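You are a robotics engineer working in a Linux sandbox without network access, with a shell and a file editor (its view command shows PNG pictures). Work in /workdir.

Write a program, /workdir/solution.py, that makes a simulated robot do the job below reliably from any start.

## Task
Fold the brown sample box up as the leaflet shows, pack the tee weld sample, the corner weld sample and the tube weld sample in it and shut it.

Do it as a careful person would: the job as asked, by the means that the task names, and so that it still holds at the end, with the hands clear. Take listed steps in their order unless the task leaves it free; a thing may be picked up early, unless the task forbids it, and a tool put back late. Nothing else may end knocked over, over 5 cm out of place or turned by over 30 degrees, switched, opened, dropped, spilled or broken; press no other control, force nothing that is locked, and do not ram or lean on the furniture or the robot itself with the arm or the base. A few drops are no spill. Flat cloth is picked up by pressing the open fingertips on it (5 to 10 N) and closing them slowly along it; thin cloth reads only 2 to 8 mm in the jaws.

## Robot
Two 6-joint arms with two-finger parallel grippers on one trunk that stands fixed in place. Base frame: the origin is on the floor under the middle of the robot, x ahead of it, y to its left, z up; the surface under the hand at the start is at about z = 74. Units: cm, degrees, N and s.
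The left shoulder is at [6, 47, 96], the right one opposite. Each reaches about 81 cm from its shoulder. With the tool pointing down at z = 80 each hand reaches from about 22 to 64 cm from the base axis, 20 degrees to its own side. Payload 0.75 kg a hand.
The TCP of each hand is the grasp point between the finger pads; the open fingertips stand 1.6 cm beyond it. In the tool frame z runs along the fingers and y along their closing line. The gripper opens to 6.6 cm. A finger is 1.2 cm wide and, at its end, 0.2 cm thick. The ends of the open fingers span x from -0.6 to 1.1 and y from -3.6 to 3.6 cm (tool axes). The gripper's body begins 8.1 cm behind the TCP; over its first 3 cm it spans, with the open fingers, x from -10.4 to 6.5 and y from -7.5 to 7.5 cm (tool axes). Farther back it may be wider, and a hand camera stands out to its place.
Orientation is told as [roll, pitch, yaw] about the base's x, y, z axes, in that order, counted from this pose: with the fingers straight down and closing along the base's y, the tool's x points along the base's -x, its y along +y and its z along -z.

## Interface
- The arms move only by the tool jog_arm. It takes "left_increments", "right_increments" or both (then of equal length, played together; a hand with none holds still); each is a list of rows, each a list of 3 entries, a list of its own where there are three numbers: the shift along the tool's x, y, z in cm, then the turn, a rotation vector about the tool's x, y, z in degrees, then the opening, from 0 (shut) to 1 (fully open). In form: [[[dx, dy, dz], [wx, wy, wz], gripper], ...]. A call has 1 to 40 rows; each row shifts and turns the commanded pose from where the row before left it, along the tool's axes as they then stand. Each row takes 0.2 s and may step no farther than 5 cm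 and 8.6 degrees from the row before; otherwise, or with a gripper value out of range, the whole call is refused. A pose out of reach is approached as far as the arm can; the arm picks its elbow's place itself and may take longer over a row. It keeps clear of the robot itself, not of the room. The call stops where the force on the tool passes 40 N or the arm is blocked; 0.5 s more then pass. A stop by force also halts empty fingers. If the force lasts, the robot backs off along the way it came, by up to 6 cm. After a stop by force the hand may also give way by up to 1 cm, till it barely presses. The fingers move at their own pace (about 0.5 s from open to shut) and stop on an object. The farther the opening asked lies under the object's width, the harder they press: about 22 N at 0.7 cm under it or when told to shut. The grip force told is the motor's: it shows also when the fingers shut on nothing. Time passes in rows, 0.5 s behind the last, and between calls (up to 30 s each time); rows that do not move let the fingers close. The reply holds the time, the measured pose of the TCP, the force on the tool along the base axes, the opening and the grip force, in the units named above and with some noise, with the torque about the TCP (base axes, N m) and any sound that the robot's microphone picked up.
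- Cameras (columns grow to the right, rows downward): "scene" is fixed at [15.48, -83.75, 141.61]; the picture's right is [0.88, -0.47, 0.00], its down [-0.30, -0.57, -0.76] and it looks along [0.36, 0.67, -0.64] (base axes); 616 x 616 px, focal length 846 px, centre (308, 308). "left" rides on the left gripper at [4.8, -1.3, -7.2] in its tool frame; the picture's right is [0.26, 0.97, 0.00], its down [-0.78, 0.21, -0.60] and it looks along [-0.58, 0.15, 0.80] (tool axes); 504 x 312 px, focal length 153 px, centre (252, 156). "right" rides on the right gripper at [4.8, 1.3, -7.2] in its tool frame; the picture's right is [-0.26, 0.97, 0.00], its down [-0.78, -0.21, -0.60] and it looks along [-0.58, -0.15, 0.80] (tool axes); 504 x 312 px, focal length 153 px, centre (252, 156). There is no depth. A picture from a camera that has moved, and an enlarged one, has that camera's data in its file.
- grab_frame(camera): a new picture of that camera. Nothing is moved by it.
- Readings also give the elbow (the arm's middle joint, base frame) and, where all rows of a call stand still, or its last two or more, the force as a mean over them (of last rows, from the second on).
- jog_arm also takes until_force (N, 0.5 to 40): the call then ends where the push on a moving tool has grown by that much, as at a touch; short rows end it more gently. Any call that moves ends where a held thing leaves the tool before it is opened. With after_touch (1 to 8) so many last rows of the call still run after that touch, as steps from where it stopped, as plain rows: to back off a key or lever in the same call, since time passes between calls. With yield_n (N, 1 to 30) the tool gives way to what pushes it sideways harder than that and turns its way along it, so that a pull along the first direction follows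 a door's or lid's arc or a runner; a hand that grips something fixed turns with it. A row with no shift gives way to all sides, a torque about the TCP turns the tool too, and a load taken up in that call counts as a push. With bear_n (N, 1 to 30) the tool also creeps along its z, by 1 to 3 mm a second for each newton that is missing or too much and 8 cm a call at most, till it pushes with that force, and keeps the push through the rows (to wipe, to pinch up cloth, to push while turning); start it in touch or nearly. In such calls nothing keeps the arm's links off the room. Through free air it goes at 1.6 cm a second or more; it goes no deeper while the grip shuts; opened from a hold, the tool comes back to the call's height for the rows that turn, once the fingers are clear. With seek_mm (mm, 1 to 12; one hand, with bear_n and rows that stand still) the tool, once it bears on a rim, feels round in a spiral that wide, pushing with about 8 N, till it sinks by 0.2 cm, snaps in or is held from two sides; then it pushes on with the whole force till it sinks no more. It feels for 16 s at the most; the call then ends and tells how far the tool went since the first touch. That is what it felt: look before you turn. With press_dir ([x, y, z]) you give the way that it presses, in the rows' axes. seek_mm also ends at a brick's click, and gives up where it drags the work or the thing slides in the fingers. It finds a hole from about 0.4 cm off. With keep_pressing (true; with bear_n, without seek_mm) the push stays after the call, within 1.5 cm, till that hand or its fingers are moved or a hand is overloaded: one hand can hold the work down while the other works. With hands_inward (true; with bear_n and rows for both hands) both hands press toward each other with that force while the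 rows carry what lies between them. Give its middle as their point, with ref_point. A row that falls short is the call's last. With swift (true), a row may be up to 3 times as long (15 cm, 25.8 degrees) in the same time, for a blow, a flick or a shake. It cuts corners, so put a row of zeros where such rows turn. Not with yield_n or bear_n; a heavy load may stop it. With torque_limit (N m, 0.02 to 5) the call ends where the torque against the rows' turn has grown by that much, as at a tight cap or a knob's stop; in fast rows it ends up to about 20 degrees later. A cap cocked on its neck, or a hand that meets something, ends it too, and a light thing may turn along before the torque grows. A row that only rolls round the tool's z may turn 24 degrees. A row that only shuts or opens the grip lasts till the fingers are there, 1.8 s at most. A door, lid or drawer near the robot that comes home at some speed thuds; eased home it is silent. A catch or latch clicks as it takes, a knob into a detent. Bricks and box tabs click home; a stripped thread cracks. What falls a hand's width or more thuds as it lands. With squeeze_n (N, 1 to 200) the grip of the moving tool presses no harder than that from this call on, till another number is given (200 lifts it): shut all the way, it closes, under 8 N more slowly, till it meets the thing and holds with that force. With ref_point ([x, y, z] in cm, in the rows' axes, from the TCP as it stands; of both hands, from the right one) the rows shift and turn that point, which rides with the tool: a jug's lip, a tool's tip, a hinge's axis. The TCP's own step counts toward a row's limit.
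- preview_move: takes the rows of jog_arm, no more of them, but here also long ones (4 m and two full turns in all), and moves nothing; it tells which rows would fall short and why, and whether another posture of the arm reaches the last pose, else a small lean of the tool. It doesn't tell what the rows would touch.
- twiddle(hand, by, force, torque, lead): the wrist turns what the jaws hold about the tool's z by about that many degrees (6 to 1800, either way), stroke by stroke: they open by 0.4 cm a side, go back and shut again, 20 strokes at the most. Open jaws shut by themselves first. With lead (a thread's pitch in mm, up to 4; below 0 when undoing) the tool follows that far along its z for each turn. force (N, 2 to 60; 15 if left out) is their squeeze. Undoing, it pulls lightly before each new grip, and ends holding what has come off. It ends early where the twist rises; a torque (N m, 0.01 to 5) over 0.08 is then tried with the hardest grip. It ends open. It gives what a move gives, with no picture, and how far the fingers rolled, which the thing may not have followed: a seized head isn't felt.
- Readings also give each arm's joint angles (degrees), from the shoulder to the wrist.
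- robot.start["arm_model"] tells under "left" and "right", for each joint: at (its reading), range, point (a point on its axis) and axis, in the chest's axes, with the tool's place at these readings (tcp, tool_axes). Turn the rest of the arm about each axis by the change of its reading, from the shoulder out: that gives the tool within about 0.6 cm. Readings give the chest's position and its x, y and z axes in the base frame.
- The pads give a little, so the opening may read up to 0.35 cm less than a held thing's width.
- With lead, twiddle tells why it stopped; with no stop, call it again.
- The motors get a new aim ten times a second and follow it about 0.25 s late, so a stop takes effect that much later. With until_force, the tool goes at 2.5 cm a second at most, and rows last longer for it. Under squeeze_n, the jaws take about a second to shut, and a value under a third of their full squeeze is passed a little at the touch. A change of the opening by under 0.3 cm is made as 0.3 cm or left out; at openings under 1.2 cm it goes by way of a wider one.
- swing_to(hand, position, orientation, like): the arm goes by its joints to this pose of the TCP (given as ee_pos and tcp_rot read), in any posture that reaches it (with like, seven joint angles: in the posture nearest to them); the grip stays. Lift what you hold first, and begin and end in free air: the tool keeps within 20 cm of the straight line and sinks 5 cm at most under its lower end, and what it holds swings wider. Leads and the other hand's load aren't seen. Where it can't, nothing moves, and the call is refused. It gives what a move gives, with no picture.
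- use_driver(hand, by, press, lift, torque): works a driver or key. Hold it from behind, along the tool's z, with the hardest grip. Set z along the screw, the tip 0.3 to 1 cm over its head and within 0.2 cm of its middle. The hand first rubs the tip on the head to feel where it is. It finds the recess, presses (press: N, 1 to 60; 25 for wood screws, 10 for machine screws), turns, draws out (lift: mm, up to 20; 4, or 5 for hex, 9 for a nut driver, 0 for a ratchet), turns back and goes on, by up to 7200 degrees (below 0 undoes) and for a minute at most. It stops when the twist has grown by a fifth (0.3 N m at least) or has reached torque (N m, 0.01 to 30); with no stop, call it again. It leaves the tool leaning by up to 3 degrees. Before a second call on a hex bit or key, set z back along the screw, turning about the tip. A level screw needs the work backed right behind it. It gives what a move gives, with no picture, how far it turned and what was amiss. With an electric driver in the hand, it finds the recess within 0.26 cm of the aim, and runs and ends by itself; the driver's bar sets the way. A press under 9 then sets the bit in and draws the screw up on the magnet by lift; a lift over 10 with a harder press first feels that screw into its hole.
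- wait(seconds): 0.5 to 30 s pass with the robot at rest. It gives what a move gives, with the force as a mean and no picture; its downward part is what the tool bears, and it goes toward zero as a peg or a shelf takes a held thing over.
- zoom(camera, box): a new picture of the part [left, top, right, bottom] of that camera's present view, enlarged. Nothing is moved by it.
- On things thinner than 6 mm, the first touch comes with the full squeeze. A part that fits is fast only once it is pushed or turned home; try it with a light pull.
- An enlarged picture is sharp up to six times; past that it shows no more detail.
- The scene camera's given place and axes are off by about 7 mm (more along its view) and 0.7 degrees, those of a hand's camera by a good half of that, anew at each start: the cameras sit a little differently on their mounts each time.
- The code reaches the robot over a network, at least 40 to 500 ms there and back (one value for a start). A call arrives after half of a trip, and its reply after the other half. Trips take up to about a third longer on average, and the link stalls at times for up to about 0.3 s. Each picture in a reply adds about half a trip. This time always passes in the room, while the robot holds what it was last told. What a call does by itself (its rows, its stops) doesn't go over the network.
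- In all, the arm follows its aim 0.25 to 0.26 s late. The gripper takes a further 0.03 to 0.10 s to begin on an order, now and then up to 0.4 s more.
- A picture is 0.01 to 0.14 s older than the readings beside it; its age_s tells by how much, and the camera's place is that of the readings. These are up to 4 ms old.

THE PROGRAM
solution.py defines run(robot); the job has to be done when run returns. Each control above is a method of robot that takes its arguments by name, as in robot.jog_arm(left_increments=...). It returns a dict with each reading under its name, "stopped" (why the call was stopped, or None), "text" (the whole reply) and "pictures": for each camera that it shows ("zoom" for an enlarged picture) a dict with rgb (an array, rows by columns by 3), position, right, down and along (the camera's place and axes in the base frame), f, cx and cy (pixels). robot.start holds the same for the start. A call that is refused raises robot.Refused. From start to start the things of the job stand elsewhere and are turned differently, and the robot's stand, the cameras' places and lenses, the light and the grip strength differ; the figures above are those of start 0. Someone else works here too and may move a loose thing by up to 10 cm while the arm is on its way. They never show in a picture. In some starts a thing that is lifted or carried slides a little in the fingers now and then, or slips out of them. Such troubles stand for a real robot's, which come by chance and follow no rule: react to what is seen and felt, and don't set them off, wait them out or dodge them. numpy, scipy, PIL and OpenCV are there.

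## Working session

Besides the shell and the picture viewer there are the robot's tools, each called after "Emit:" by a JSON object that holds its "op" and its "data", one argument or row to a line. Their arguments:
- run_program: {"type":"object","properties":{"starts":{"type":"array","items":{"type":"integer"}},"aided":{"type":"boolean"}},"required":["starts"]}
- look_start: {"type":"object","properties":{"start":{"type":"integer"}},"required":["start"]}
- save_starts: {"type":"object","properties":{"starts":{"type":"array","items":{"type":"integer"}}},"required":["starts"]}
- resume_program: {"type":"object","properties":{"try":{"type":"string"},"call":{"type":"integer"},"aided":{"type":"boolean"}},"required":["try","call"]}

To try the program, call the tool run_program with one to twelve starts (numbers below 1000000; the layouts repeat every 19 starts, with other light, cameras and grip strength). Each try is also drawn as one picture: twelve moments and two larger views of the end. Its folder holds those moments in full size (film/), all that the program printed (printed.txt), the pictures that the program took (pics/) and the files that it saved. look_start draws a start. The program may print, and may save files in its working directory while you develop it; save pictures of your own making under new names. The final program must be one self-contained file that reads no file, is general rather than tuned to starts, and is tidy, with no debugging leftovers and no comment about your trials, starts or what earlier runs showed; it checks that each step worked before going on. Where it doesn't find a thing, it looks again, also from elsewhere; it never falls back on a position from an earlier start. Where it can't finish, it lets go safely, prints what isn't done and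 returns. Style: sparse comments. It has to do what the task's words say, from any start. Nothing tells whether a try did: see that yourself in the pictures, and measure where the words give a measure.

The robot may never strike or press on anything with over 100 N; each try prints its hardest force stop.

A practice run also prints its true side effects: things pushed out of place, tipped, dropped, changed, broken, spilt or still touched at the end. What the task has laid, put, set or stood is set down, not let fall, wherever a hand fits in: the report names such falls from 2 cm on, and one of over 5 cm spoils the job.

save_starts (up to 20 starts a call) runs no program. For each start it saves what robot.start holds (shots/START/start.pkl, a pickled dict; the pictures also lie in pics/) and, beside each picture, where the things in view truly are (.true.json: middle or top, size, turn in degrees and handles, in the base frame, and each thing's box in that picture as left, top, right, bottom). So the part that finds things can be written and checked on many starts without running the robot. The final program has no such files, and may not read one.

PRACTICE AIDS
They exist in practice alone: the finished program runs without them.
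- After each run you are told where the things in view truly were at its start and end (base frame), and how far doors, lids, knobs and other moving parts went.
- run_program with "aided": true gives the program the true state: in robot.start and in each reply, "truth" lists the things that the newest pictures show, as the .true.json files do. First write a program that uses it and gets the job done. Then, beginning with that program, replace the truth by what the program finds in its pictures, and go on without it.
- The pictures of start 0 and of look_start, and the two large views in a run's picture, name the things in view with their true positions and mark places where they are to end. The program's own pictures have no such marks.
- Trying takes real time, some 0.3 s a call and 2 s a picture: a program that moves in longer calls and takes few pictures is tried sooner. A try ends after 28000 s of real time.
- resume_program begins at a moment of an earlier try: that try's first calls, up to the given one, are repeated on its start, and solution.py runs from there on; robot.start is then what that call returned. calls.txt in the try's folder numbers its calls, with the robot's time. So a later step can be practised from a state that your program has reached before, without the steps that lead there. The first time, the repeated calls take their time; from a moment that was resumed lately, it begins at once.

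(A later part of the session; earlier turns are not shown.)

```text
truly, at the start (base frame, cm): brown sample box middle [34.3, 2.6, 74.1], turned -97.0 degrees; tee weld sample middle [59.3, 14.1, 75.0], turned 152.0 degrees; brown sample box inside top [34.4, 2.6, 74.3], turned -97.0 degrees; corner weld sample middle [28.6, 19.8, 75.0], turned -7.0 degrees; tube weld sample middle [36.2, -28.5, 75.0], turned 78.0 degrees; brown sample box left side middle [35.5, 13.6, 74.1], turned to 0.0 degrees (shut 90.0, open 0.0); brown sample box left back ear middle [43.0, 12.7, 74.1], turned to 0.0 degrees (shut 90.0, open 0.0); brown sample box left front ear middle [27.8, 14.5, 74.1], turned to -0.0 degrees (shut 90.0, open 0.0); brown sample box right side middle [33.0, -8.4, 74.1], turned to 0.0 degrees (shut 90.0, open 0.0); brown sample box right front ear middle [25.3, -7.5, 74.1], turned to -0.0 degrees (shut 90.0, open 0.0); brown sample box right back ear middle [40.5, -9.3, 74.1], turned to 0.0 degrees (shut 90.0, open 0.0); brown sample box left lid wing middle [50.3, 10.9, 74.1], turned to 0.0 degrees (shut 90.0, open 0.0); brown sample box back wall middle [41.8, 1.7, 74.1], turned to -0.0 degrees (shut 90.0, open 0.0); brown sample box front wall middle [26.7, 3.5, 74.1], turned to -0.0 degrees (shut 90.0, open 0.0); brown sample box wall top middle [24.4, 3.7, 74.1], turned to -0.0 degrees (shut 90.0, open 0.0); brown sample box right lid wing middle [48.0, -9.2, 74.1], turned to 0.0 degrees (shut 90.0, open 0.0)
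truly, at the end (base frame, cm): brown sample box inside top [35.1, -1.0, 74.3], turned -41.0 degrees; brown sample box wall top middle [31.4, -5.2, 78.1], turned to 80.1 degrees (shut 90.0, open 0.0); brown sample box left side middle [28.2, 4.9, 76.1], turned to 91.6 degrees (shut 90.0, open 0.0); brown sample box front wall middle [31.2, -5.4, 76.1], turned to 89.3 degrees (shut 90.0, open 0.0); brown sample box inner wall middle [31.7, -4.9, 76.3], turned to 98.7 degrees (shut 90.0, open 0.0); brown sample box right side middle [41.8, -7.2, 76.1], turned to 89.8 degrees (shut 90.0, open 0.0); brown sample box back wall middle [38.8, 3.2, 76.1], turned to 87.1 degrees (shut 90.0, open 0.0); brown sample box lid middle [35.4, -0.6, 77.7], turned to 96.5 degrees (shut 90.0, open 0.0)
truly, parts that move: brown sample box left side turns from 90 (shut) to 0 (open) degrees: 0 at the start, 0 to 158.1 on the way, 91.6 at the end; brown sample box left back ear turns from 90 (shut) to 0 (open) degrees: 0 at the start, -70.2 to 172 on the way, 94 at the end; brown sample box left front ear turns from 90 (shut) to 0 (open) degrees: -0 at the start, -70.3 to 168.3 on the way, 89.5 at the end; brown sample box right side turns from 90 (shut) to 0 (open) degrees: 0 at the start, 0 to 150.9 on the way, 89.8 at the end; brown sample box right front ear turns from 90 (shut) to 0 (open) degrees: -0 at the start, -50.9 to 167.6 on the way, 89.5 at the end; brown sample box right back ear turns from 90 (shut) to 0 (open) degrees: 0 at the start, -50.8 to 172 on the way, 89.6 at the end; brown sample box left lid wing turns from 90 (shut) to 0 (open) degrees: 0 at the start, 0 to 172 on the way, 97.7 at the end; brown sample box back wall turns from 90 (shut) to 0 (open) degrees: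 -0 at the start, -0.1 to 90.9 on the way, 87.1 at the end
Trouble in trying to shut the lid: there is no free way for the hands.

start 4007: the program ran to its end; ended at 812 s after 429 calls; force stops 0; side effects: none; picture: runs/119_start4007/film.png
truly, at the start (base frame, cm): brown sample box middle [41.0, 4.3, 74.1], turned -63.0 degrees; tee weld sample middle [35.3, 31.4, 75.0], turned -142.0 degrees; brown sample box inside top [41.2, 4.4, 74.3], turned -63.0 degrees; corner weld sample middle [29.1, 25.3, 75.0], turned -23.0 degrees; tube weld sample middle [61.0, -7.0, 75.0], turned 22.0 degrees; brown sample box left back ear middle [42.7, 17.6, 74.1], turned to 0.0 degrees (shut 90.0, open 0.0); brown sample box left side middle [36.0, 14.2, 74.1], turned to 0.0 degrees (shut 90.0, open 0.0); brown sample box inner wall middle [30.2, -1.2, 74.1], turned to 0.0 degrees (shut 90.0, open 0.0); brown sample box wall top middle [32.2, -0.2, 74.1], turned to -0.0 degrees (shut 90.0, open 0.0); brown sample box left lid wing middle [49.8, 20.1, 74.1], turned to 0.0 degrees (shut 90.0, open 0.0); brown sample box front wall middle [34.2, 0.9, 74.1], turned to -0.0 degrees (shut 90.0, open 0.0); brown sample box left front ear middle [29.1, 10.7, 74.1], turned to -0.0 degrees (shut 90.0, open 0.0); brown sample box right front ear middle [39.2, -9.1, 74.1], turned to -0.0 degrees (shut 90.0, open 0.0); brown sample box back wall middle [47.8, 7.8, 74.1], turned to -0.0 degrees (shut 90.0, open 0.0); brown sample box right side middle [46.1, -5.6, 74.1], turned to 0.0 degrees (shut 90.0, open 0.0); sample box leaflet middle [57.4, 48.3, 87.3], turned -51.0 degrees
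truly, at the end (base frame, cm): brown sample box inside top [35.1, -1.8, 74.3], turned -29.0 degrees; brown sample box wall top middle [32.4, -6.6, 78.1], turned to 80.2 degrees (shut 90.0, open 0.0); brown sample box front wall middle [32.2, -6.9, 76.1], turned to 89.3 degrees (shut 90.0, open 0.0); brown sample box inner wall middle [32.6, -6.2, 76.3], turned to 98.6 degrees (shut 90.0, open 0.0); brown sample box lid flap middle [32.8, -5.8, 75.9], turned to 82.8 degrees (shut 90.0, open 0.0); brown sample box right side middle [43.0, -6.3, 76.1], turned to 91.6 degrees (shut 90.0, open 0.0); brown sample box right lid wing middle [42.7, -5.6, 76.3], turned to 97.0 degrees (shut 90.0, open 0.0); brown sample box lid middle [35.4, -1.3, 77.7], turned to 96.6 degrees (shut 90.0, open 0.0); brown sample box left side middle [27.0, 2.6, 76.1], turned to 90.2 degrees (shut 90.0, open 0.0); sample box leaflet middle [57.4, 48.3, 87.3], turned -51.0 degrees; brown sample box back wall middle [37.8, 3.1, 76.1], turned to 87.1 degrees (shut 90.0, open 0.0)
truly, parts that move: brown sample box left back ear turns from 90 (shut) to 0 (open) degrees: 0 at the start, -67 to 172 on the way, 95.6 at the end; brown sample box left side turns from 90 (shut) to 0 (open) degrees: 0 at the start, 0 to 157.6 on the way, 90.2 at the end; brown sample box inner wall turns from 90 (shut) to 0 (open) degrees: 0 at the start, 0 to 110.6 on the way, 98.6 at the end; brown sample box wall top turns from 90 (shut) to 0 (open) degrees: -0 at the start, -0 to 98.6 on the way, 80.2 at the end; brown sample box left lid wing turns from 90 (shut) to 0 (open) degrees: 0 at the start, 0 to 170.7 on the way, 97.7 at the end; brown sample box front wall turns from 90 (shut) to 0 (open) degrees: -0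 at the start, -0 to 91.6 on the way, 89.3 at the end; brown sample box left front ear turns from 90 (shut) to 0 (open) degrees: -0 at the start, -67 to 167.6 on the way, 89.5 at the end; brown sample box right front ear turns from 90 (shut) to 0 (open) degrees: -0 at the start, -68.1 to 164.8 on the way, 89.5 at the end

start 4008: the program ran to its end; ended at 839 s after 496 calls; force stops 0; side effects: none; picture: runs/119_start4008/film.png
truly, at the start (base frame, cm): brown sample box middle [45.4, 10.1, 74.1], turned -32.0 degrees; tee weld sample middle [32.9, 24.6, 75.0], turned -150.0 degrees; brown sample box inside top [45.5, 10.3, 74.3], turned -32.0 degrees; corner weld sample middle [36.7, 33.1, 75.0], turned -38.0 degrees; tube weld sample middle [59.5, -7.3, 75.0], turned 172.0 degrees; brown sample box inner wall middle [38.9, -0.2, 74.1], turned to 0.0 degrees (shut 90.0, open 0.0); brown sample box wall top middle [40.1, 1.7, 74.1], turned to -0.0 degrees (shut 90.0, open 0.0); brown sample box front wall middle [41.4, 3.7, 74.1], turned to -0.0 degrees (shut 90.0, open 0.0); brown sample box left front ear middle [31.9, 9.5, 74.1], turned to -0.0 degrees (shut 90.0, open 0.0); brown sample box right front ear middle [50.7, -2.3, 74.1], turned to -0.0 degrees (shut 90.0, open 0.0); brown sample box left back ear middle [40.1, 22.4, 74.1], turned to 0.0 degrees (shut 90.0, open 0.0); brown sample box left side middle [36.0, 16.1, 74.1], turned to 0.0 degrees (shut 90.0, open 0.0); brown sample box left lid wing middle [44.9, 28.2, 74.1], turned to 0.0 degrees (shut 90.0, open 0.0); brown sample box right side middle [54.8, 4.2, 74.1], turned to 0.0 degrees (shut 90.0, open 0.0); brown sample box back wall middle [49.5, 16.6,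 74.1], turned to -0.0 degrees (shut 90.0, open 0.0); brown sample box lid middle [53.3, 22.6, 74.1], turned to -0.0 degrees (shut 90.0, open 0.0)
truly, at the end (base frame, cm): brown sample box wall top middle [34.3, -5.1, 78.1], turned to 80.8 degrees (shut 90.0, open 0.0); brown sample box front wall middle [34.1, -5.4, 76.1], turned to 89.3 degrees (shut 90.0, open 0.0); brown sample box inner wall middle [34.5, -4.8, 76.2], turned to 98.1 degrees (shut 90.0, open 0.0); brown sample box left side middle [30.4, 4.7, 76.1], turned to 91.3 degrees (shut 90.0, open 0.0); brown sample box right side middle [44.8, -6.6, 76.1], turned to 89.8 degrees (shut 90.0, open 0.0); brown sample box back wall middle [41.2, 3.6, 76.1], turned to 87.1 degrees (shut 90.0, open 0.0); brown sample box lid middle [38.0, -0.4, 77.7], turned to 96.5 degrees (shut 90.0, open 0.0)
truly, parts that move: brown sample box inner wall turns from 90 (shut) to 0 (open) degrees: 0 at the start, 0 to 110 on the way, 98.1 at the end; brown sample box wall top turns from 90 (shut) to 0 (open) degrees: -0 at the start, -0 to 98.5 on the way, 80.8 at the end; brown sample box front wall turns from 90 (shut) to 0 (open) degrees: -0 at the start, -0.3 to 91.6 on the way, 89.3 at the end; brown sample box left front ear turns from 90 (shut) to 0 (open) degrees: -0 at the start, -75.4 to 169.3 on the way, 89.5 at the end; brown sample box right front ear turns from 90 (shut) to 0 (open) degrees: -0 at the start, -30.4 to 164.4 on the way, 89.5 at the end; brown sample box left back ear turns from 90 (shut) to 0 (open) degrees: 0 at the start, -75.3 to 172 on the way, 101.5 at the end; brown sample box left side turns from 90 (shut) to 0 (open) degrees: 0 at the start, 0 to 159.7 on the way, 91.3 at the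 end; brown sample box left lid wing turns from 90 (shut) to 0 (open) degrees: 0 at the start, 0 to 168.4 on the way, 96.3 at the end

start 4009: the program ran to its end; ended at 1011 s after 575 calls; force stops 0; side effects: none; picture: runs/119_start4009/film.png
truly, at the start (base frame, cm): brown sample box middle [51.7, -21.9, 74.1], turned 146.0 degrees; tee weld sample middle [28.5, -13.5, 75.0], turned 110.0 degrees; brown sample box inside top [51.6, -22.1, 74.3], turned 146.0 degrees; corner weld sample middle [38.0, 8.0, 75.0], turned 0.0 degrees; tube weld sample middle [26.1, -36.3, 75.0], turned -33.0 degrees; brown sample box lid flap middle [39.8, -39.7, 74.1], turned to 0.0 degrees (shut 90.0, open 0.0); brown sample box lid middle [43.5, -34.1, 74.1], turned to -0.0 degrees (shut 90.0, open 0.0); brown sample box left lid wing middle [51.7, -40.0, 74.1], turned to 0.0 degrees (shut 90.0, open 0.0); brown sample box right lid wing middle [35.0, -28.7, 74.1], turned to 0.0 degrees (shut 90.0, open 0.0); brown sample box right side middle [42.5, -15.7, 74.1], turned to 0.0 degrees (shut 90.0, open 0.0); brown sample box right front ear middle [46.8, -9.3, 74.1], turned to -0.0 degrees (shut 90.0, open 0.0); brown sample box back wall middle [47.4, -28.3, 74.1], turned to -0.0 degrees (shut 90.0, open 0.0); brown sample box left back ear middle [56.7, -34.4, 74.1], turned to 0.0 degrees (shut 90.0, open 0.0); brown sample box right back ear middle [38.3, -22.0, 74.1], turned to 0.0 degrees (shut 90.0, open 0.0); brown sample box left side middle [60.9, -28.1, 74.1], turned to 0.0 degrees (shut 90.0, open 0.0); brown sample box front wall middle [56.0, -15.6, 74.1], turned to -0.0 degrees (shut 90.0, open 0.0)
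truly, at the end (base frame, cm): brown sample box inside top [34.2, -1.9, 74.3], turned -28.0 degrees; brown sample box wall top middle [31.7, -6.7, 78.1], turned to 81.1 degrees (shut 90.0, open 0.0); brown sample box front wall middle [31.5, -7.0, 76.1], turned to 89.3 degrees (shut 90.0, open 0.0); brown sample box inner wall middle [31.8, -6.4, 76.2], turned to 97.7 degrees (shut 90.0, open 0.0); brown sample box right side middle [42.2, -6.2, 76.1], turned to 90.2 degrees (shut 90.0, open 0.0); brown sample box lid middle [34.5, -1.4, 77.7], turned to 96.4 degrees (shut 90.0, open 0.0); brown sample box left side middle [26.1, 2.2, 76.1], turned to 91.2 degrees (shut 90.0, open 0.0); brown sample box back wall middle [36.8, 3.1, 76.1], turned to 87.0 degrees (shut 90.0, open 0.0)
truly, parts that move: brown sample box lid flap turns from 90 (shut) to 0 (open) degrees: 0 at the start, 0 to 107.4 on the way, 82.9 at the end; brown sample box lid turns from 90 (shut) to 0 (open) degrees: -0 at the start, -3.9 to 96.6 on the way, 96.4 at the end; brown sample box left lid wing turns from 90 (shut) to 0 (open) degrees: 0 at the start, 0 to 170.6 on the way, 96.8 at the end; brown sample box right lid wing turns from 90 (shut) to 0 (open) degrees: 0 at the start, 0 to 169.7 on the way, 96.5 at the end; brown sample box right side turns from 90 (shut) to 0 (open) degrees: 0 at the start, 0 to 156 on the way, 90.2 at the end; brown sample box right front ear turns from 90 (shut) to 0 (open) degrees: -0 at the start, -61.6 to 164.2 on the way, 89.5 at the end; brown sample box back wall turns from 90 (shut) to 0 (open) degrees: -0 at the start, -0.2 to 91.1 on the way, 87 at the end; brown sample box left back ear turns from 90 (shut) to 0 (open) degrees: 0 at the start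, -71.3 to 172 on the way, 98.9 at the end
Trouble in trying to put the corner sample aside: a hand was stopped: stopped in row 8 (left hand): the held thing left the tool; the commanded pose is now the measured one.

start 4010: the program ran to its end; ended at 827 s after 511 calls; force stops 1, the hardest at 43 N; side effects: none; picture: runs/119_start4010/film.png
truly, at the start (base frame, cm): brown sample box middle [37.8, 7.5, 74.1], turned -41.0 degrees; tee weld sample middle [42.0, 33.8, 75.0], turned -104.0 degrees; brown sample box inside top [37.9, 7.7, 74.3], turned -41.0 degrees; corner weld sample middle [32.4, 24.4, 75.0], turned 0.0 degrees; tube weld sample middle [49.0, -17.0, 75.0], turned 41.0 degrees; brown sample box right front ear middle [41.1, -5.6, 74.1], turned to -0.0 degrees (shut 90.0, open 0.0); brown sample box inner wall middle [29.8, -1.6, 74.1], turned to 0.0 degrees (shut 90.0, open 0.0); brown sample box wall top middle [31.3, 0.1, 74.1], turned to -0.0 degrees (shut 90.0, open 0.0); brown sample box front wall middle [32.8, 1.8, 74.1], turned to -0.0 degrees (shut 90.0, open 0.0); brown sample box left lid wing middle [40.0, 25.5, 74.1], turned to 0.0 degrees (shut 90.0, open 0.0); brown sample box right side middle [46.2, 0.2, 74.1], turned to 0.0 degrees (shut 90.0, open 0.0); sample box leaflet middle [61.2, 42.3, 87.3], turned -31.0 degrees; brown sample box left back ear middle [34.4, 20.5, 74.1], turned to 0.0 degrees (shut 90.0, open 0.0); brown sample box lid flap middle [51.8, 23.7, 74.1], turned to 0.0 degrees (shut 90.0, open 0.0); brown sample box left front ear middle [24.3, 9.0, 74.1], turned to -0.0 degrees (shut 90.0, open 0.0); brown sample box lid middle [47.5, 18.6, 74.1], turned to -0.0 degrees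 (shut 90.0, open 0.0)
truly, at the end (base frame, cm): brown sample box inside top [34.0, 0.1, 74.3], turned -38.0 degrees; brown sample box wall top middle [30.6, -4.3, 78.1], turned to 81.3 degrees (shut 90.0, open 0.0); brown sample box front wall middle [30.4, -4.5, 76.1], turned to 89.3 degrees (shut 90.0, open 0.0); brown sample box left lid wing middle [27.5, 5.6, 76.4], turned to 96.7 degrees (shut 90.0, open 0.0); brown sample box left side middle [26.7, 5.6, 76.1], turned to 91.0 degrees (shut 90.0, open 0.0); brown sample box inner wall middle [30.9, -3.9, 76.2], turned to 97.5 degrees (shut 90.0, open 0.0); brown sample box lid flap middle [31.2, -3.6, 76.0], turned to 83.5 degrees (shut 90.0, open 0.0); brown sample box right side middle [41.2, -5.6, 76.1], turned to 89.7 degrees (shut 90.0, open 0.0); brown sample box right lid wing middle [41.0, -4.8, 76.4], turned to 96.0 degrees (shut 90.0, open 0.0); brown sample box back wall middle [37.4, 4.5, 76.1], turned to 87.0 degrees (shut 90.0, open 0.0); brown sample box lid middle [34.3, 0.5, 77.8], turned to 95.9 degrees (shut 90.0, open 0.0); sample box leaflet middle [61.2, 42.3, 87.3], turned -31.0 degrees
truly, parts that move: brown sample box right front ear turns from 90 (shut) to 0 (open) degrees: -0 at the start, -22.8 to 167.2 on the way, 89.5 at the end; brown sample box inner wall turns from 90 (shut) to 0 (open) degrees: 0 at the start, 0 to 110.2 on the way, 97.5 at the end; brown sample box wall top turns from 90 (shut) to 0 (open) degrees: -0 at the start, -0 to 98.8 on the way, 81.3 at the end; brown sample box front wall turns from 90 (shut) to 0 (open) degrees: -0 at the start, -0 to 91.7 on the way, 89.3 at the end; brown sample box left lid wing turns from 90 (shut) to 0 (open) degrees: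 0 at the start, 0 to 171.9 on the way, 96.7 at the end; brown sample box right side turns from 90 (shut) to 0 (open) degrees: 0 at the start, 0 to 144.1 on the way, 89.7 at the end; brown sample box left back ear turns from 90 (shut) to 0 (open) degrees: 0 at the start, -69.7 to 172 on the way, 90.2 at the end; brown sample box lid flap turns from 90 (shut) to 0 (open) degrees: 0 at the start, 0 to 112.2 on the way, 83.5 at the end
Trouble in trying to put the corner sample aside: a hand was stopped: stopped in row 3 (left hand): the held thing left the tool; the commanded pose is now the measured one.
Trouble in trying to shut the lid: a hand was stopped: stopped in row 13 (left hand): the force on the tool passed its limit at 43 N (the readings are from after the stop); the commanded pose is now the measured one.

start 4011: the program ran to its end; ended at 919 s after 485 calls; force stops 0; side effects: none; picture: runs/119_start4011/film.png
truly, at the start (base frame, cm): brown sample box middle [44.4, -2.5, 74.1], turned -20.0 degrees; tee weld sample middle [24.0, 7.6, 75.0], turned 24.0 degrees; brown sample box inside top [44.5, -2.4, 74.3], turned -20.0 degrees; corner weld sample middle [35.1, 26.5, 75.0], turned 74.0 degrees; tube weld sample middle [64.9, -13.8, 75.0], turned -152.0 degrees; brown sample box left lid wing middle [40.0, 15.0, 74.1], turned to 0.0 degrees (shut 90.0, open 0.0); brown sample box lid flap middle [51.6, 17.6, 74.1], turned to 0.0 degrees (shut 90.0, open 0.0); brown sample box left front ear middle [31.4, -6.1, 74.1], turned to -0.0 degrees (shut 90.0, open 0.0); brown sample box inner wall middle [40.4, -14.0, 74.1], turned to 0.0 degrees (shut 90.0, open 0.0); brown sample box wall top middle [41.1, -11.9, 74.1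], turned to -0.0 degrees (shut 90.0, open 0.0); brown sample box front wall middle [41.9, -9.7, 74.1], turned to -0.0 degrees (shut 90.0, open 0.0); brown sample box lid middle [49.4, 11.4, 74.1], turned to -0.0 degrees (shut 90.0, open 0.0); brown sample box left back ear middle [36.5, 8.3, 74.1], turned to 0.0 degrees (shut 90.0, open 0.0); brown sample box left side middle [34.0, 1.2, 74.1], turned to 0.0 degrees (shut 90.0, open 0.0); brown sample box back wall middle [47.0, 4.7, 74.1], turned to -0.0 degrees (shut 90.0, open 0.0); brown sample box right front ear middle [52.3, -13.5, 74.1], turned to -0.0 degrees (shut 90.0, open 0.0)
truly, at the end (base frame, cm): brown sample box inside top [32.2, -1.4, 74.3], turned -36.0 degrees; brown sample box wall top middle [28.9, -5.9, 78.1], turned to 79.3 degrees (shut 90.0, open 0.0); brown sample box front wall middle [28.7, -6.2, 76.1], turned to 89.3 degrees (shut 90.0, open 0.0); brown sample box inner wall middle [29.2, -5.6, 76.3], turned to 99.5 degrees (shut 90.0, open 0.0); brown sample box lid flap middle [29.4, -5.3, 76.4], turned to 86.5 degrees (shut 90.0, open 0.0); brown sample box right side middle [39.5, -6.9, 76.1], turned to 90.9 degrees (shut 90.0, open 0.0); brown sample box right lid wing middle [39.2, -6.2, 76.6], turned to 98.6 degrees (shut 90.0, open 0.0); brown sample box left lid wing middle [25.4, 3.8, 76.6], turned to 97.2 degrees (shut 90.0, open 0.0); brown sample box left side middle [24.7, 3.8, 76.1], turned to 90.7 degrees (shut 90.0, open 0.0); brown sample box lid middle [32.5, -1.0, 78.0], turned to 93.0 degrees (shut 90.0, open 0.0); brown sample box back wall middle [35.4, 3.1, 76.1], turned to 87.4 degrees (shut 90.0, open 0.0); sample box leaflet middle [69.6, 31.3, 87.3],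 turned -41.0 degrees
truly, parts that move: brown sample box left lid wing turns from 90 (shut) to 0 (open) degrees: 0 at the start, 0 to 170.5 on the way, 97.2 at the end; brown sample box lid flap turns from 90 (shut) to 0 (open) degrees: 0 at the start, 0 to 119 on the way, 86.5 at the end; brown sample box left front ear turns from 90 (shut) to 0 (open) degrees: -0 at the start, -67.6 to 165.1 on the way, 89.5 at the end; brown sample box inner wall turns from 90 (shut) to 0 (open) degrees: 0 at the start, 0 to 111 on the way, 99.5 at the end; brown sample box wall top turns from 90 (shut) to 0 (open) degrees: -0 at the start, -0 to 98.1 on the way, 79.3 at the end; brown sample box front wall turns from 90 (shut) to 0 (open) degrees: -0 at the start, -0 to 91.6 on the way, 89.3 at the end; brown sample box lid turns from 90 (shut) to 0 (open) degrees: -0 at the start, -2.4 to 93 on the way, 93 at the end; brown sample box left back ear turns from 90 (shut) to 0 (open) degrees: 0 at the start, -67.6 to 172 on the way, 106.3 at the end
```

```bash
cd /workdir && cat dev/inside.py dev/ends.py; python3 dev/inside.py 119_ && cp /tmp/m.png /tmp/in119.png; python3 dev/ends.py 119 && cp /tmp/m.png /tmp/end119.png; for d in runs/119_*; do echo $d; cat $d/printed.txt; done; du -sh runs; df -h /workdir | tail -1
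```

```text
import sys,glob,json,numpy as np
from PIL import Image,ImageDraw
ds=[d for a in sys.argv[1:] for d in sorted(glob.glob(f'/workdir/runs/{a}*'))]
num=lambda f:int(f.split('/')[-1].split('_')[0])
P=np.array([34.5,-1.5,75])
def cam(f):
    c=json.load(open(f[:-4]+'.json')); A=np.array([c['right'],c['down'],c['along']]); d=A@(P-c['position'])
    return c['cx']+c['f']*d[0]/d[2],c['cy']+c['f']*d[1]/d[2],c['f']/d[2]
S=250; W=Image.new('RGB',(6*S,S*((len(ds)+1)//2))); D=ImageDraw.Draw(W)
for i,d in enumerate(ds):
    fs=sorted(glob.glob(d+'/pics/*.png'),key=num); sc=[f for f in fs if 'scene' in f]; k=fs.index(sc[-3])
    for j,f in enumerate(fs[k-2:k+1]):
        u,v,s=cam(f); s=abs(s)*14
        W.paste(Image.open(f).convert('RGB').crop((int(u-s),int(v-s),int(u+s),int(v+s))).resize((S,S),Image.LANCZOS),(((i%2)*3+j)*S,(i//2)*S))
    D.text(((i%2)*3*S+3,(i//2)*S+2),d.split('start')[-1],fill=(255,255,0))
W.save('/tmp/m.png')
import sys,glob,json,numpy as np
from PIL import Image,ImageDraw
run=sys.argv[1]; ds=sorted(glob.glob(f'/workdir/runs/{run}_*'))
def crop(f,P,half,size):
    c=json.load(open(f[:-4]+'.json')); c=c.get('camera',c) if not 'position' in c else c
    A=np.array([c['right'],c['down'],c['along']]); d=A@(np.array(P)-c['position']); u=c['cx']+c['f']*d[0]/d[2]; v=c['cy']+c['f']*d[1]/d[2]; s=half*c['f']/d[2]
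    return Image.open(f).convert('RGB').crop((int(u-s),int(v-s),int(u+s),int(v+s))).resize((size,size),Image.LANCZOS)
S=250; W=Image.new('RGB',(6*S,S*((len(ds)+2)//3))); D=ImageDraw.Draw(W)
for i,d in enumerate(ds):
    sc=sorted(glob.glob(d+'/pics/*_scene.png'),key=lambda f:int(f.split('/')[-1].split('_')[0]))
    n=int(sc[-3].split('/')[-1].split('_')[0])
    hands=[f for f in sorted(glob.glob(d+'/pics/*.png'),key=lambda f:int(f.split('/')[-1].split('_')[0])) if 'scene' not in f and int(f.split('/')[-1].split('_')[0])<n-2]
    im=Image.open(hands[-1]).convert('RGB'); a=im.crop((96,0,408,312)).resize((S,S),Image.LANCZOS)
    b=crop(sc[-1],(35,-1,76),15,S)
    x,y=(i%3)*2*S,(i//3)*S; W.paste(a,(x,y)); W.paste(b,(x+S,y)); D.text((x+3,y+2),d.split('start')[-1],fill=(255,255,0))
W.save('/tmp/m.png')
runs/119_start4000
Trouble in trying to fold a side up: a hand was stopped: stopped in row 5 (left hand): the force on the tool passed its limit at 40 N (the readings are from after the stop); the commanded pose is now the measured one.
runs/119_start4001
runs/119_start4002
runs/119_start4003
Trouble in trying to fold a side up: a hand was stopped: stopped in row 3 (right hand): the arm was blocked (hand on something outside); the commanded pose is now the measured one.
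runs/119_start4004
runs/119_start4005
runs/119_start4006
Trouble in trying to shut the lid: there is no free way for the hands.
runs/119_start4007
runs/119_start4008
runs/119_start4009
Trouble in trying to put the corner sample aside: a hand was stopped: stopped in row 8 (left hand): the held thing left the tool; the commanded pose is now the measured one.
runs/119_start4010
Trouble in trying to put the corner sample aside: a hand was stopped: stopped in row 3 (left hand): the held thing left the tool; the commanded pose is now the measured one.
Trouble in trying to shut the lid: a hand was stopped: stopped in row 13 (left hand): the force on the tool passed its limit at 43 N (the readings are from after the stop); the commanded pose is now the measured one.
runs/119_start4011
17G	runs
/dev/vda        252G   19G   64G  23% /
```

View /tmp/in119.png

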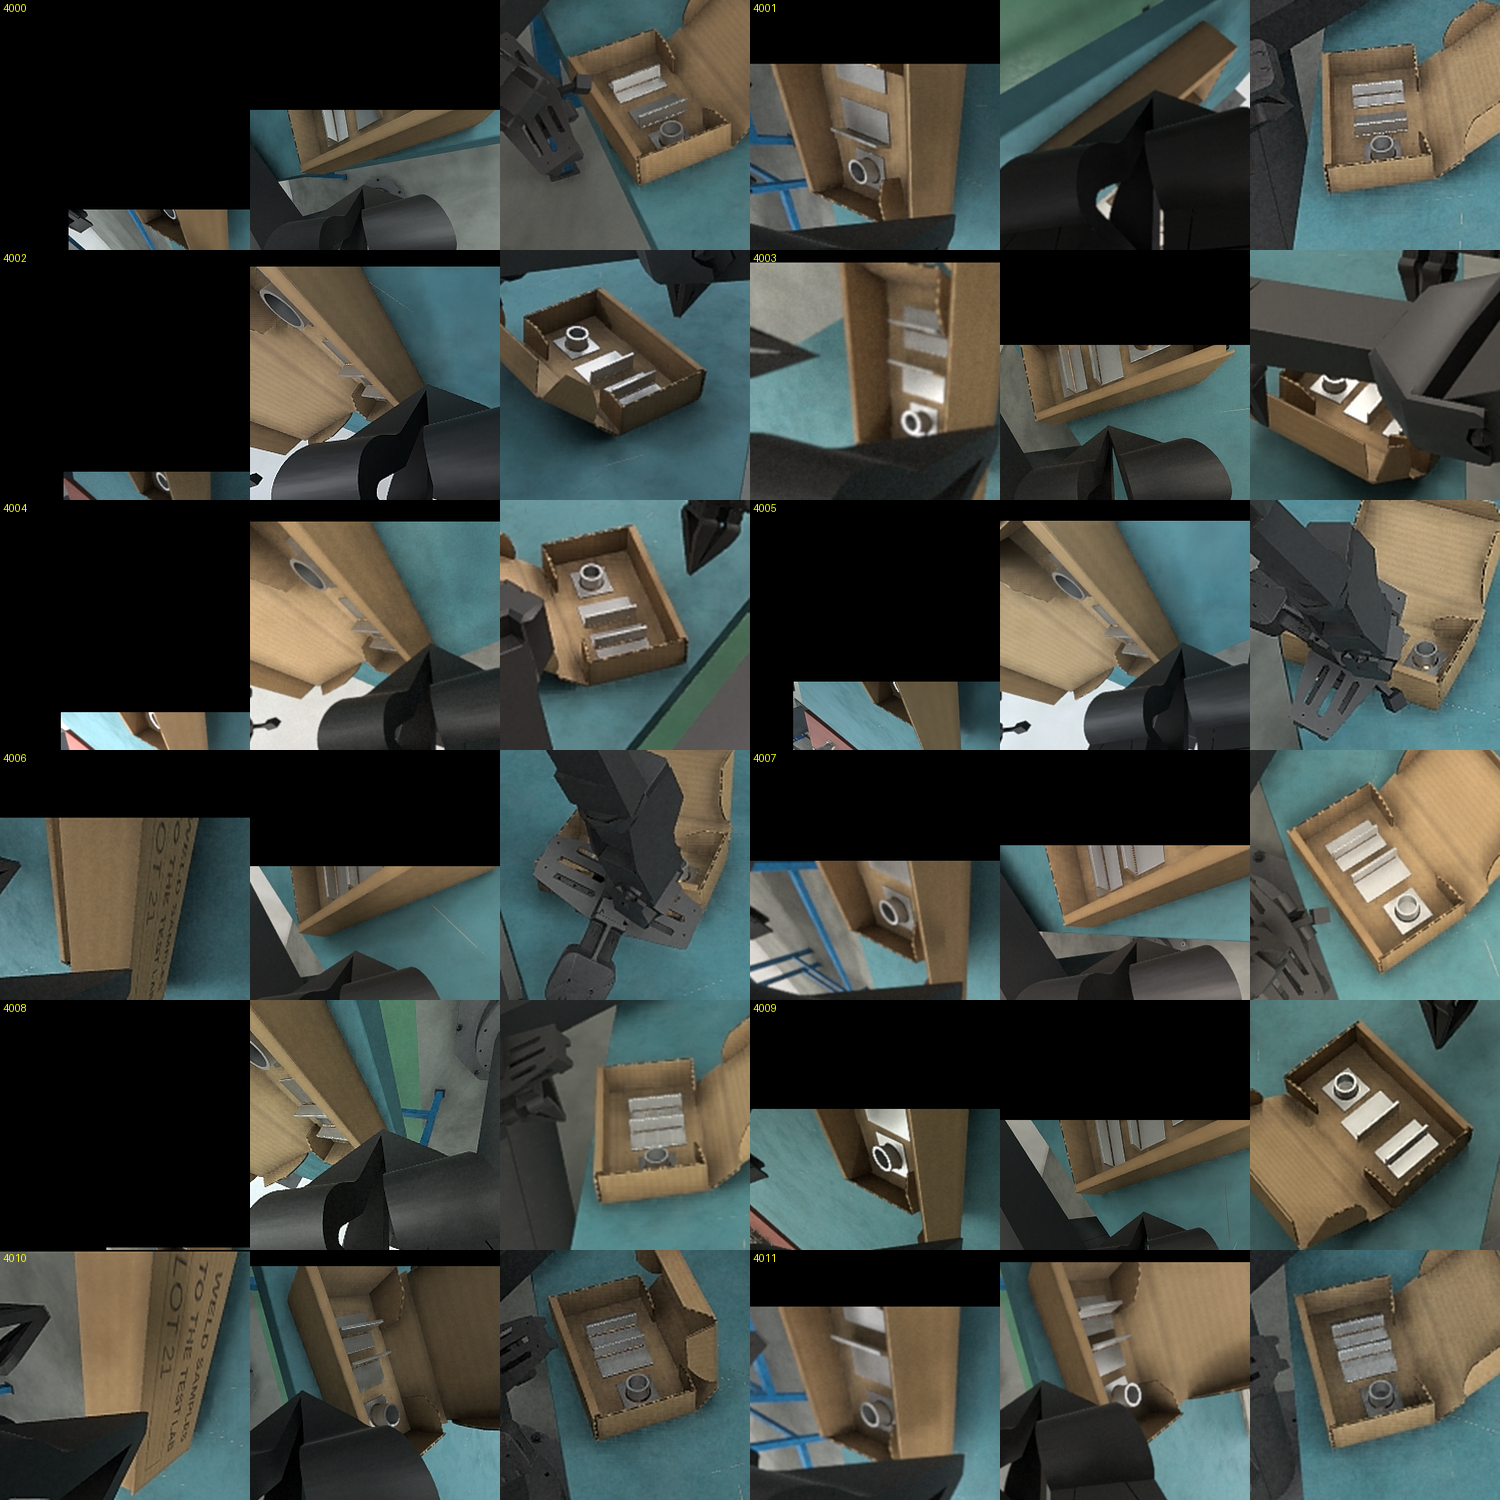

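View /tmp/end119.png

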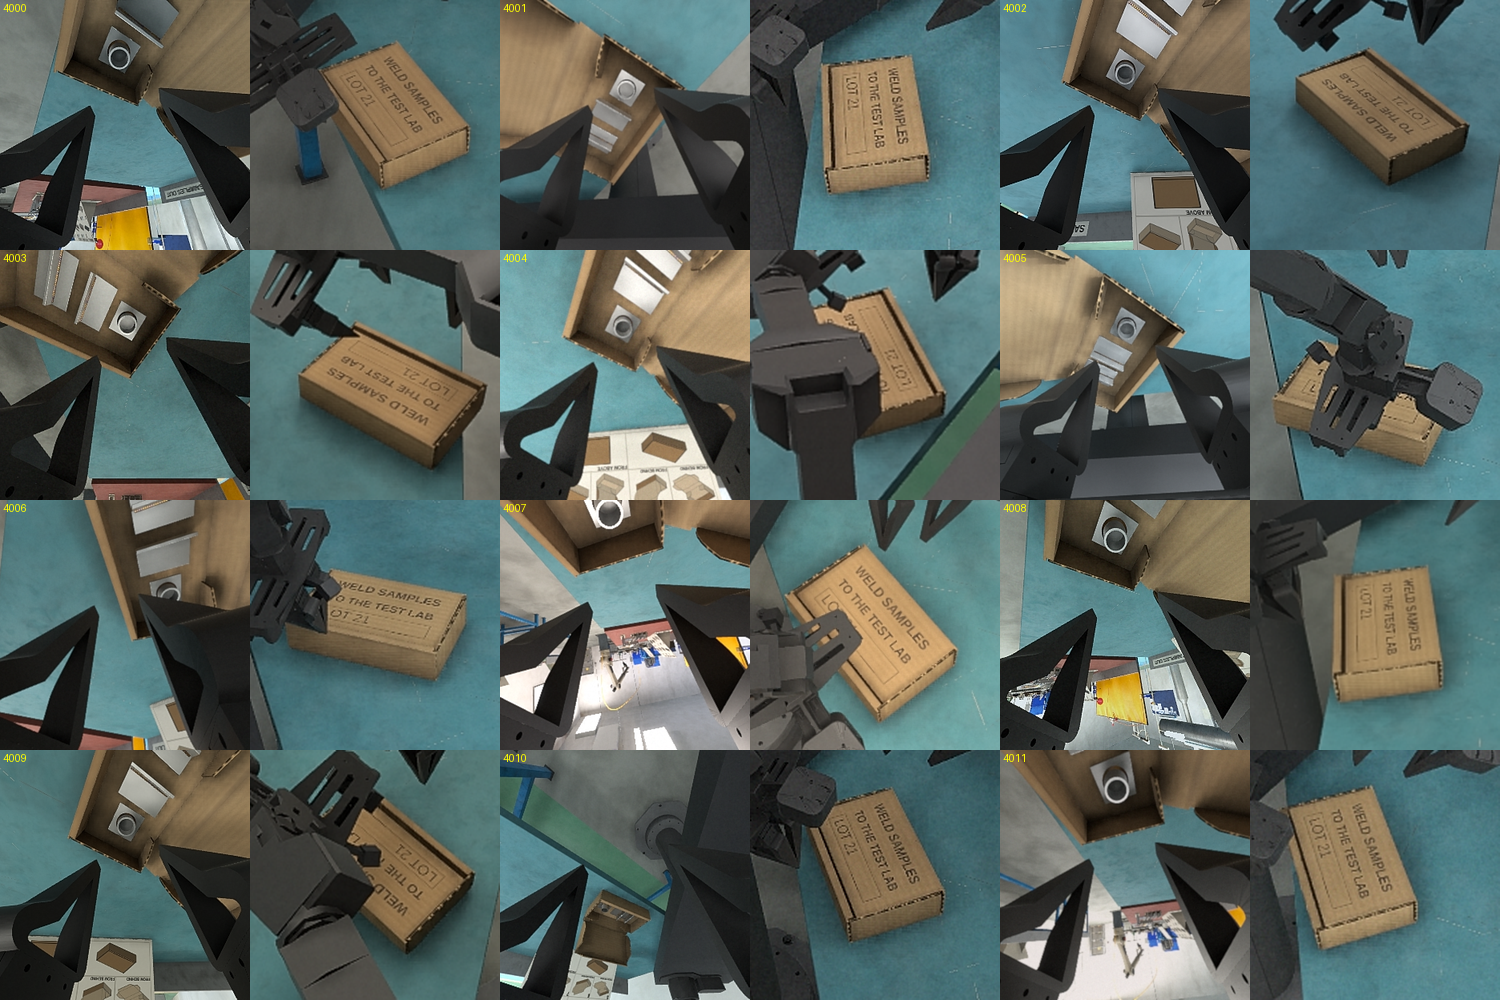

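```bash
cd /workdir && for s in 4000 4003 4010; do echo == $s; grep -n -i -E "stopped|blocked" runs/119_start$s/calls.txt | cut -c1-300 | head; done; head -5 runs/119_start4003/calls.txt | cut -c1-300; cat dev/stops.py; cat dev/z5.py
```

```text
== 4000
== 4003
== 4010
1 2.0 s grab_frame
2 4.4 s jog_arm
3 4.5 s grab_frame
4 6.0 s jog_arm
5 6.0 s grab_frame
import glob,re,sys
for f in sorted(glob.glob('/workdir/runs/*/log.txt'),key=lambda f:int(f.split('/')[3].split('_')[0])):
    if int(f.split('/')[3].split('_')[0])<int(sys.argv[1]): continue
    L=open(f).read().split('\n')
    for i,l in enumerate(L):
        if l.startswith('  STOP') and '40 N' in l or 'TEXT' in l:
            st=[k for k in range(i) if L[k].startswith(('STEP','drag'))]
            ctx=[x for x in L[st[-1]:i] if not x.startswith('  look')] if st else []
            print(f.split('/')[3],l[:int(sys.argv[2])]); print('      ',' | '.join(c.strip()[:100] for c in ctx)[:330])
import sys,glob,json,numpy as np
from PIL import Image,ImageDraw
d='/workdir/runs/'+sys.argv[1]; lo,hi=int(sys.argv[2]),int(sys.argv[3]); P=np.array(eval(sys.argv[4])); half=float(sys.argv[5]); cams=sys.argv[6:] or ['left','right','scene']
num=lambda f:int(f.split('/')[-1].split('_')[0])
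fs=[f for f in sorted(glob.glob(d+'/pics/*.png'),key=num) if lo<=num(f)<=hi and f[:-4].split('_')[-1] in cams]
S=250; W=Image.new('RGB',(6*S,S*((len(fs)+5)//6))); D=ImageDraw.Draw(W)
for i,f in enumerate(fs):
    c=json.load(open(f[:-4]+'.json')); A=np.array([c['right'],c['down'],c['along']]); e=A@(P-c['position']); u,v,s=c['cx']+c['f']*e[0]/e[2],c['cy']+c['f']*e[1]/e[2],abs(c['f']/e[2])*half
    im=Image.open(f).convert('RGB')
    W.paste((im.crop((int(u-s),int(v-s),int(u+s),int(v+s))) if 'scene' in f else im.crop((72,0,432,312))).resize((S,S),Image.LANCZOS),(i%6*S,i//6*S)); D.text((i%6*S+3,i//6*S+2),f.split('/')[-1],fill=(255,255,0))
W.save('/tmp/m.png')
```

Emit:
{"op": "run_program", "data": {
  "starts": [4012,4013,4014,4015,4016,4017,4018,4019,4020,4021,4022,4023]
}}

```text
start 4012: the program ran to its end; ended at 846 s after 448 calls; force stops 0; side effects: none; picture: runs/120_start4012/film.png
truly, at the start (base frame, cm): brown sample box middle [37.2, 5.8, 74.1], turned -56.0 degrees; tee weld sample middle [22.3, 22.8, 75.0], turned -1.0 degrees; brown sample box inside top [37.3, 5.9, 74.3], turned -56.0 degrees; corner weld sample middle [28.0, 33.6, 75.0], turned 73.0 degrees; tube weld sample middle [55.1, -1.7, 75.0], turned -70.0 degrees; brown sample box front wall middle [30.9, 1.6, 74.1], turned to -0.0 degrees (shut 90.0, open 0.0); brown sample box wall top middle [29.0, 0.3, 74.1], turned to -0.0 degrees (shut 90.0, open 0.0); brown sample box right front ear middle [37.0, -7.7, 74.1], turned to -0.0 degrees (shut 90.0, open 0.0); brown sample box inner wall middle [27.1, -1.0, 74.1], turned to 0.0 degrees (shut 90.0, open 0.0); brown sample box right side middle [43.4, -3.4, 74.1], turned to 0.0 degrees (shut 90.0, open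 0.0); brown sample box back wall middle [43.5, 10.1, 74.1], turned to -0.0 degrees (shut 90.0, open 0.0); brown sample box right back ear middle [49.6, 0.9, 74.1], turned to 0.0 degrees (shut 90.0, open 0.0); brown sample box left front ear middle [24.5, 10.7, 74.1], turned to -0.0 degrees (shut 90.0, open 0.0); brown sample box left side middle [30.9, 15.0, 74.1], turned to 0.0 degrees (shut 90.0, open 0.0); brown sample box left back ear middle [37.2, 19.2, 74.1], turned to 0.0 degrees (shut 90.0, open 0.0); brown sample box lid middle [49.4, 14.1, 74.1], turned to -0.0 degrees (shut 90.0, open 0.0)
truly, at the end (base frame, cm): brown sample box inside top [35.2, -2.9, 74.3], turned -31.0 degrees; brown sample box wall top middle [32.4, -7.6, 78.1], turned to 80.7 degrees (shut 90.0, open 0.0); brown sample box front wall middle [32.2, -7.9, 76.1], turned to 89.3 degrees (shut 90.0, open 0.0); brown sample box inner wall middle [32.6, -7.3, 76.2], turned to 98.1 degrees (shut 90.0, open 0.0); brown sample box lid flap middle [32.8, -6.9, 76.0], turned to 83.8 degrees (shut 90.0, open 0.0); brown sample box left lid wing middle [28.0, 1.8, 76.4], turned to 95.5 degrees (shut 90.0, open 0.0); brown sample box right side middle [43.0, -7.7, 76.1], turned to 89.8 degrees (shut 90.0, open 0.0); brown sample box left side middle [27.3, 1.6, 76.1], turned to 91.5 degrees (shut 90.0, open 0.0); brown sample box lid middle [35.5, -2.4, 77.8], turned to 95.6 degrees (shut 90.0, open 0.0); brown sample box back wall middle [38.1, 1.9, 76.1], turned to 87.1 degrees (shut 90.0, open 0.0); sample box leaflet middle [68.7, 26.6, 87.3], turned -48.0 degrees
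truly, parts that move: brown sample box front wall turns from 90 (shut) to 0 (open) degrees: -0 at the start, -0 to 91.6 on the way, 89.3 at the end; brown sample box wall top turns from 90 (shut) to 0 (open) degrees: -0 at the start, -0 to 98.1 on the way, 80.7 at the end; brown sample box right front ear turns from 90 (shut) to 0 (open) degrees: -0 at the start, -59 to 166.8 on the way, 89.5 at the end; brown sample box inner wall turns from 90 (shut) to 0 (open) degrees: 0 at the start, 0 to 110.4 on the way, 98.1 at the end; brown sample box right side turns from 90 (shut) to 0 (open) degrees: 0 at the start, 0 to 155.3 on the way, 89.8 at the end; brown sample box back wall turns from 90 (shut) to 0 (open) degrees: -0 at the start, -0.8 to 91 on the way, 87.1 at the end; brown sample box right back ear turns from 90 (shut) to 0 (open) degrees: 0 at the start, -58.9 to 172 on the way, 95.8 at the end; brown sample box left front ear turns from 90 (shut) to 0 (open) degrees: -0 at the start, -67.5 to 164.8 on the way, 89.5 at the end

start 4013: the program ran to its end; ended at 829 s after 486 calls; force stops 0; side effects: none; picture: runs/120_start4013/film.png
truly, at the start (base frame, cm): brown sample box middle [45.5, 8.6, 74.1], turned 157.0 degrees; tee weld sample middle [31.3, 31.0, 75.0], turned 63.0 degrees; brown sample box inside top [45.4, 8.4, 74.3], turned 157.0 degrees; corner weld sample middle [28.4, 18.1, 75.0], turned 101.0 degrees; tube weld sample middle [48.2, -16.7, 75.0], turned -86.0 degrees; sample box leaflet middle [58.8, 41.5, 87.3], turned -24.0 degrees; brown sample box inner wall middle [50.3, 19.8, 74.1], turned to 0.0 degrees (shut 90.0, open 0.0); brown sample box right front ear middle [38.3, 20.1, 74.1], turned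 to -0.0 degrees (shut 90.0, open 0.0); brown sample box wall top middle [49.4, 17.7, 74.1], turned to -0.0 degrees (shut 90.0, open 0.0); brown sample box right lid wing middle [30.3, -1.2, 74.1], turned to 0.0 degrees (shut 90.0, open 0.0); brown sample box front wall middle [48.5, 15.6, 74.1], turned to -0.0 degrees (shut 90.0, open 0.0); brown sample box lid flap middle [37.1, -11.1, 74.1], turned to 0.0 degrees (shut 90.0, open 0.0); brown sample box lid middle [39.7, -4.9, 74.1], turned to -0.0 degrees (shut 90.0, open 0.0); brown sample box right back ear middle [32.3, 6.0, 74.1], turned to 0.0 degrees (shut 90.0, open 0.0); brown sample box back wall middle [42.5, 1.6, 74.1], turned to -0.0 degrees (shut 90.0, open 0.0); brown sample box right side middle [35.3, 13.0, 74.1], turned to 0.0 degrees (shut 90.0, open 0.0)
truly, at the end (base frame, cm): brown sample box inside top [35.0, -2.1, 74.3], turned -31.0 degrees; brown sample box wall top middle [32.2, -6.8, 78.1], turned to 80.3 degrees (shut 90.0, open 0.0); brown sample box front wall middle [32.0, -7.1, 76.1], turned to 89.3 degrees (shut 90.0, open 0.0); brown sample box inner wall middle [32.4, -6.5, 76.3], turned to 98.5 degrees (shut 90.0, open 0.0); brown sample box lid flap middle [32.6, -6.1, 75.9], turned to 83.2 degrees (shut 90.0, open 0.0); sample box leaflet middle [58.8, 41.5, 87.3], turned -24.0 degrees; brown sample box left side middle [27.2, 2.5, 76.1], turned to 91.4 degrees (shut 90.0, open 0.0); brown sample box right side middle [42.7, -6.9, 76.1], turned to 91.8 degrees (shut 90.0, open 0.0); brown sample box lid middle [35.3, -1.6, 77.8], turned to 96.2 degrees (shut 90.0, open 0.0); brown sample box back wall middle [37.9, 2.7, 76.1], turned to 87.1 degrees (shut 90.0, open 0.0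)
truly, parts that move: brown sample box inner wall turns from 90 (shut) to 0 (open) degrees: 0 at the start, 0 to 110.6 on the way, 98.5 at the end; brown sample box right front ear turns from 90 (shut) to 0 (open) degrees: -0 at the start, -65.7 to 167.1 on the way, 89.5 at the end; brown sample box wall top turns from 90 (shut) to 0 (open) degrees: -0 at the start, -0 to 98.9 on the way, 80.3 at the end; brown sample box right lid wing turns from 90 (shut) to 0 (open) degrees: 0 at the start, 0 to 172 on the way, 97.8 at the end; brown sample box front wall turns from 90 (shut) to 0 (open) degrees: -0 at the start, -0.3 to 91.2 on the way, 89.3 at the end; brown sample box lid flap turns from 90 (shut) to 0 (open) degrees: 0 at the start, 0 to 109 on the way, 83.2 at the end; brown sample box lid turns from 90 (shut) to 0 (open) degrees: -0 at the start, -2.8 to 96.2 on the way, 96.2 at the end; brown sample box right back ear turns from 90 (shut) to 0 (open) degrees: 0 at the start, -65.6 to 172 on the way, 93.7 at the end

start 4014: the program ran to its end; ended at 760 s after 438 calls; force stops 0; side effects: none; picture: runs/120_start4014/film.png
truly, at the start (base frame, cm): brown sample box middle [47.7, 6.0, 74.1], turned -35.0 degrees; tee weld sample middle [26.9, 12.7, 75.0], turned -14.0 degrees; brown sample box inside top [47.8, 6.1, 74.3], turned -35.0 degrees; corner weld sample middle [32.5, 22.8, 75.0], turned 52.0 degrees; tube weld sample middle [54.0, -20.4, 75.0], turned -80.0 degrees; brown sample box inner wall middle [40.8, -4.0, 74.1], turned to 0.0 degrees (shut 90.0, open 0.0); brown sample box wall top middle [42.1, -2.1, 74.1], turned to -0.0 degrees (shut 90.0, open 0.0); brown sample box front wall middle [43.4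, -0.3, 74.1], turned to -0.0 degrees (shut 90.0, open 0.0); brown sample box right front ear middle [52.4, -6.7, 74.1], turned to -0.0 degrees (shut 90.0, open 0.0); brown sample box left front ear middle [34.2, 6.0, 74.1], turned to -0.0 degrees (shut 90.0, open 0.0); brown sample box right side middle [56.8, -0.3, 74.1], turned to 0.0 degrees (shut 90.0, open 0.0); brown sample box left back ear middle [42.9, 18.5, 74.1], turned to 0.0 degrees (shut 90.0, open 0.0); brown sample box left side middle [38.6, 12.4, 74.1], turned to 0.0 degrees (shut 90.0, open 0.0); brown sample box left lid wing middle [48.0, 24.1, 74.1], turned to 0.0 degrees (shut 90.0, open 0.0); brown sample box back wall middle [52.1, 12.3, 74.1], turned to -0.0 degrees (shut 90.0, open 0.0); brown sample box right back ear middle [61.1, 5.9, 74.1], turned to 0.0 degrees (shut 90.0, open 0.0)
truly, at the end (base frame, cm): brown sample box inside top [35.8, -2.3, 74.3], turned -37.0 degrees; brown sample box wall top middle [32.4, -6.7, 78.1], turned to 80.2 degrees (shut 90.0, open 0.0); brown sample box front wall middle [32.2, -6.9, 76.1], turned to 89.3 degrees (shut 90.0, open 0.0); brown sample box inner wall middle [32.7, -6.4, 76.3], turned to 98.6 degrees (shut 90.0, open 0.0); brown sample box lid flap middle [32.9, -6.0, 75.9], turned to 83.4 degrees (shut 90.0, open 0.0); brown sample box right side middle [43.0, -7.9, 76.1], turned to 89.8 degrees (shut 90.0, open 0.0); brown sample box left side middle [28.4, 3.1, 76.1], turned to 91.8 degrees (shut 90.0, open 0.0); brown sample box lid middle [36.1, -1.8, 77.8], turned to 96.0 degrees (shut 90.0, open 0.0); brown sample box back wall middle [39.1, 2.2, 76.1], turned to 87.2 degrees (shut 90.0, open 0.0); sample box leaflet middle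 [70.8, 33.1, 87.3], turned -47.0 degrees
truly, parts that move: brown sample box inner wall turns from 90 (shut) to 0 (open) degrees: 0 at the start, 0 to 110.9 on the way, 98.6 at the end; brown sample box wall top turns from 90 (shut) to 0 (open) degrees: -0 at the start, -0 to 98.4 on the way, 80.2 at the end; brown sample box front wall turns from 90 (shut) to 0 (open) degrees: -0 at the start, -0 to 91.4 on the way, 89.3 at the end; brown sample box right front ear turns from 90 (shut) to 0 (open) degrees: -0 at the start, -27.6 to 163.7 on the way, 89.5 at the end; brown sample box left front ear turns from 90 (shut) to 0 (open) degrees: -0 at the start, -69.4 to 167.2 on the way, 89.5 at the end; brown sample box right side turns from 90 (shut) to 0 (open) degrees: 0 at the start, 0 to 145.9 on the way, 89.8 at the end; brown sample box left back ear turns from 90 (shut) to 0 (open) degrees: 0 at the start, -69.4 to 172 on the way, 97 at the end; brown sample box left side turns from 90 (shut) to 0 (open) degrees: 0 at the start, 0 to 158.1 on the way, 91.8 at the end

start 4015: the program ran to its end; ended at 729 s after 454 calls; force stops 0; side effects: none; picture: runs/120_start4015/film.png
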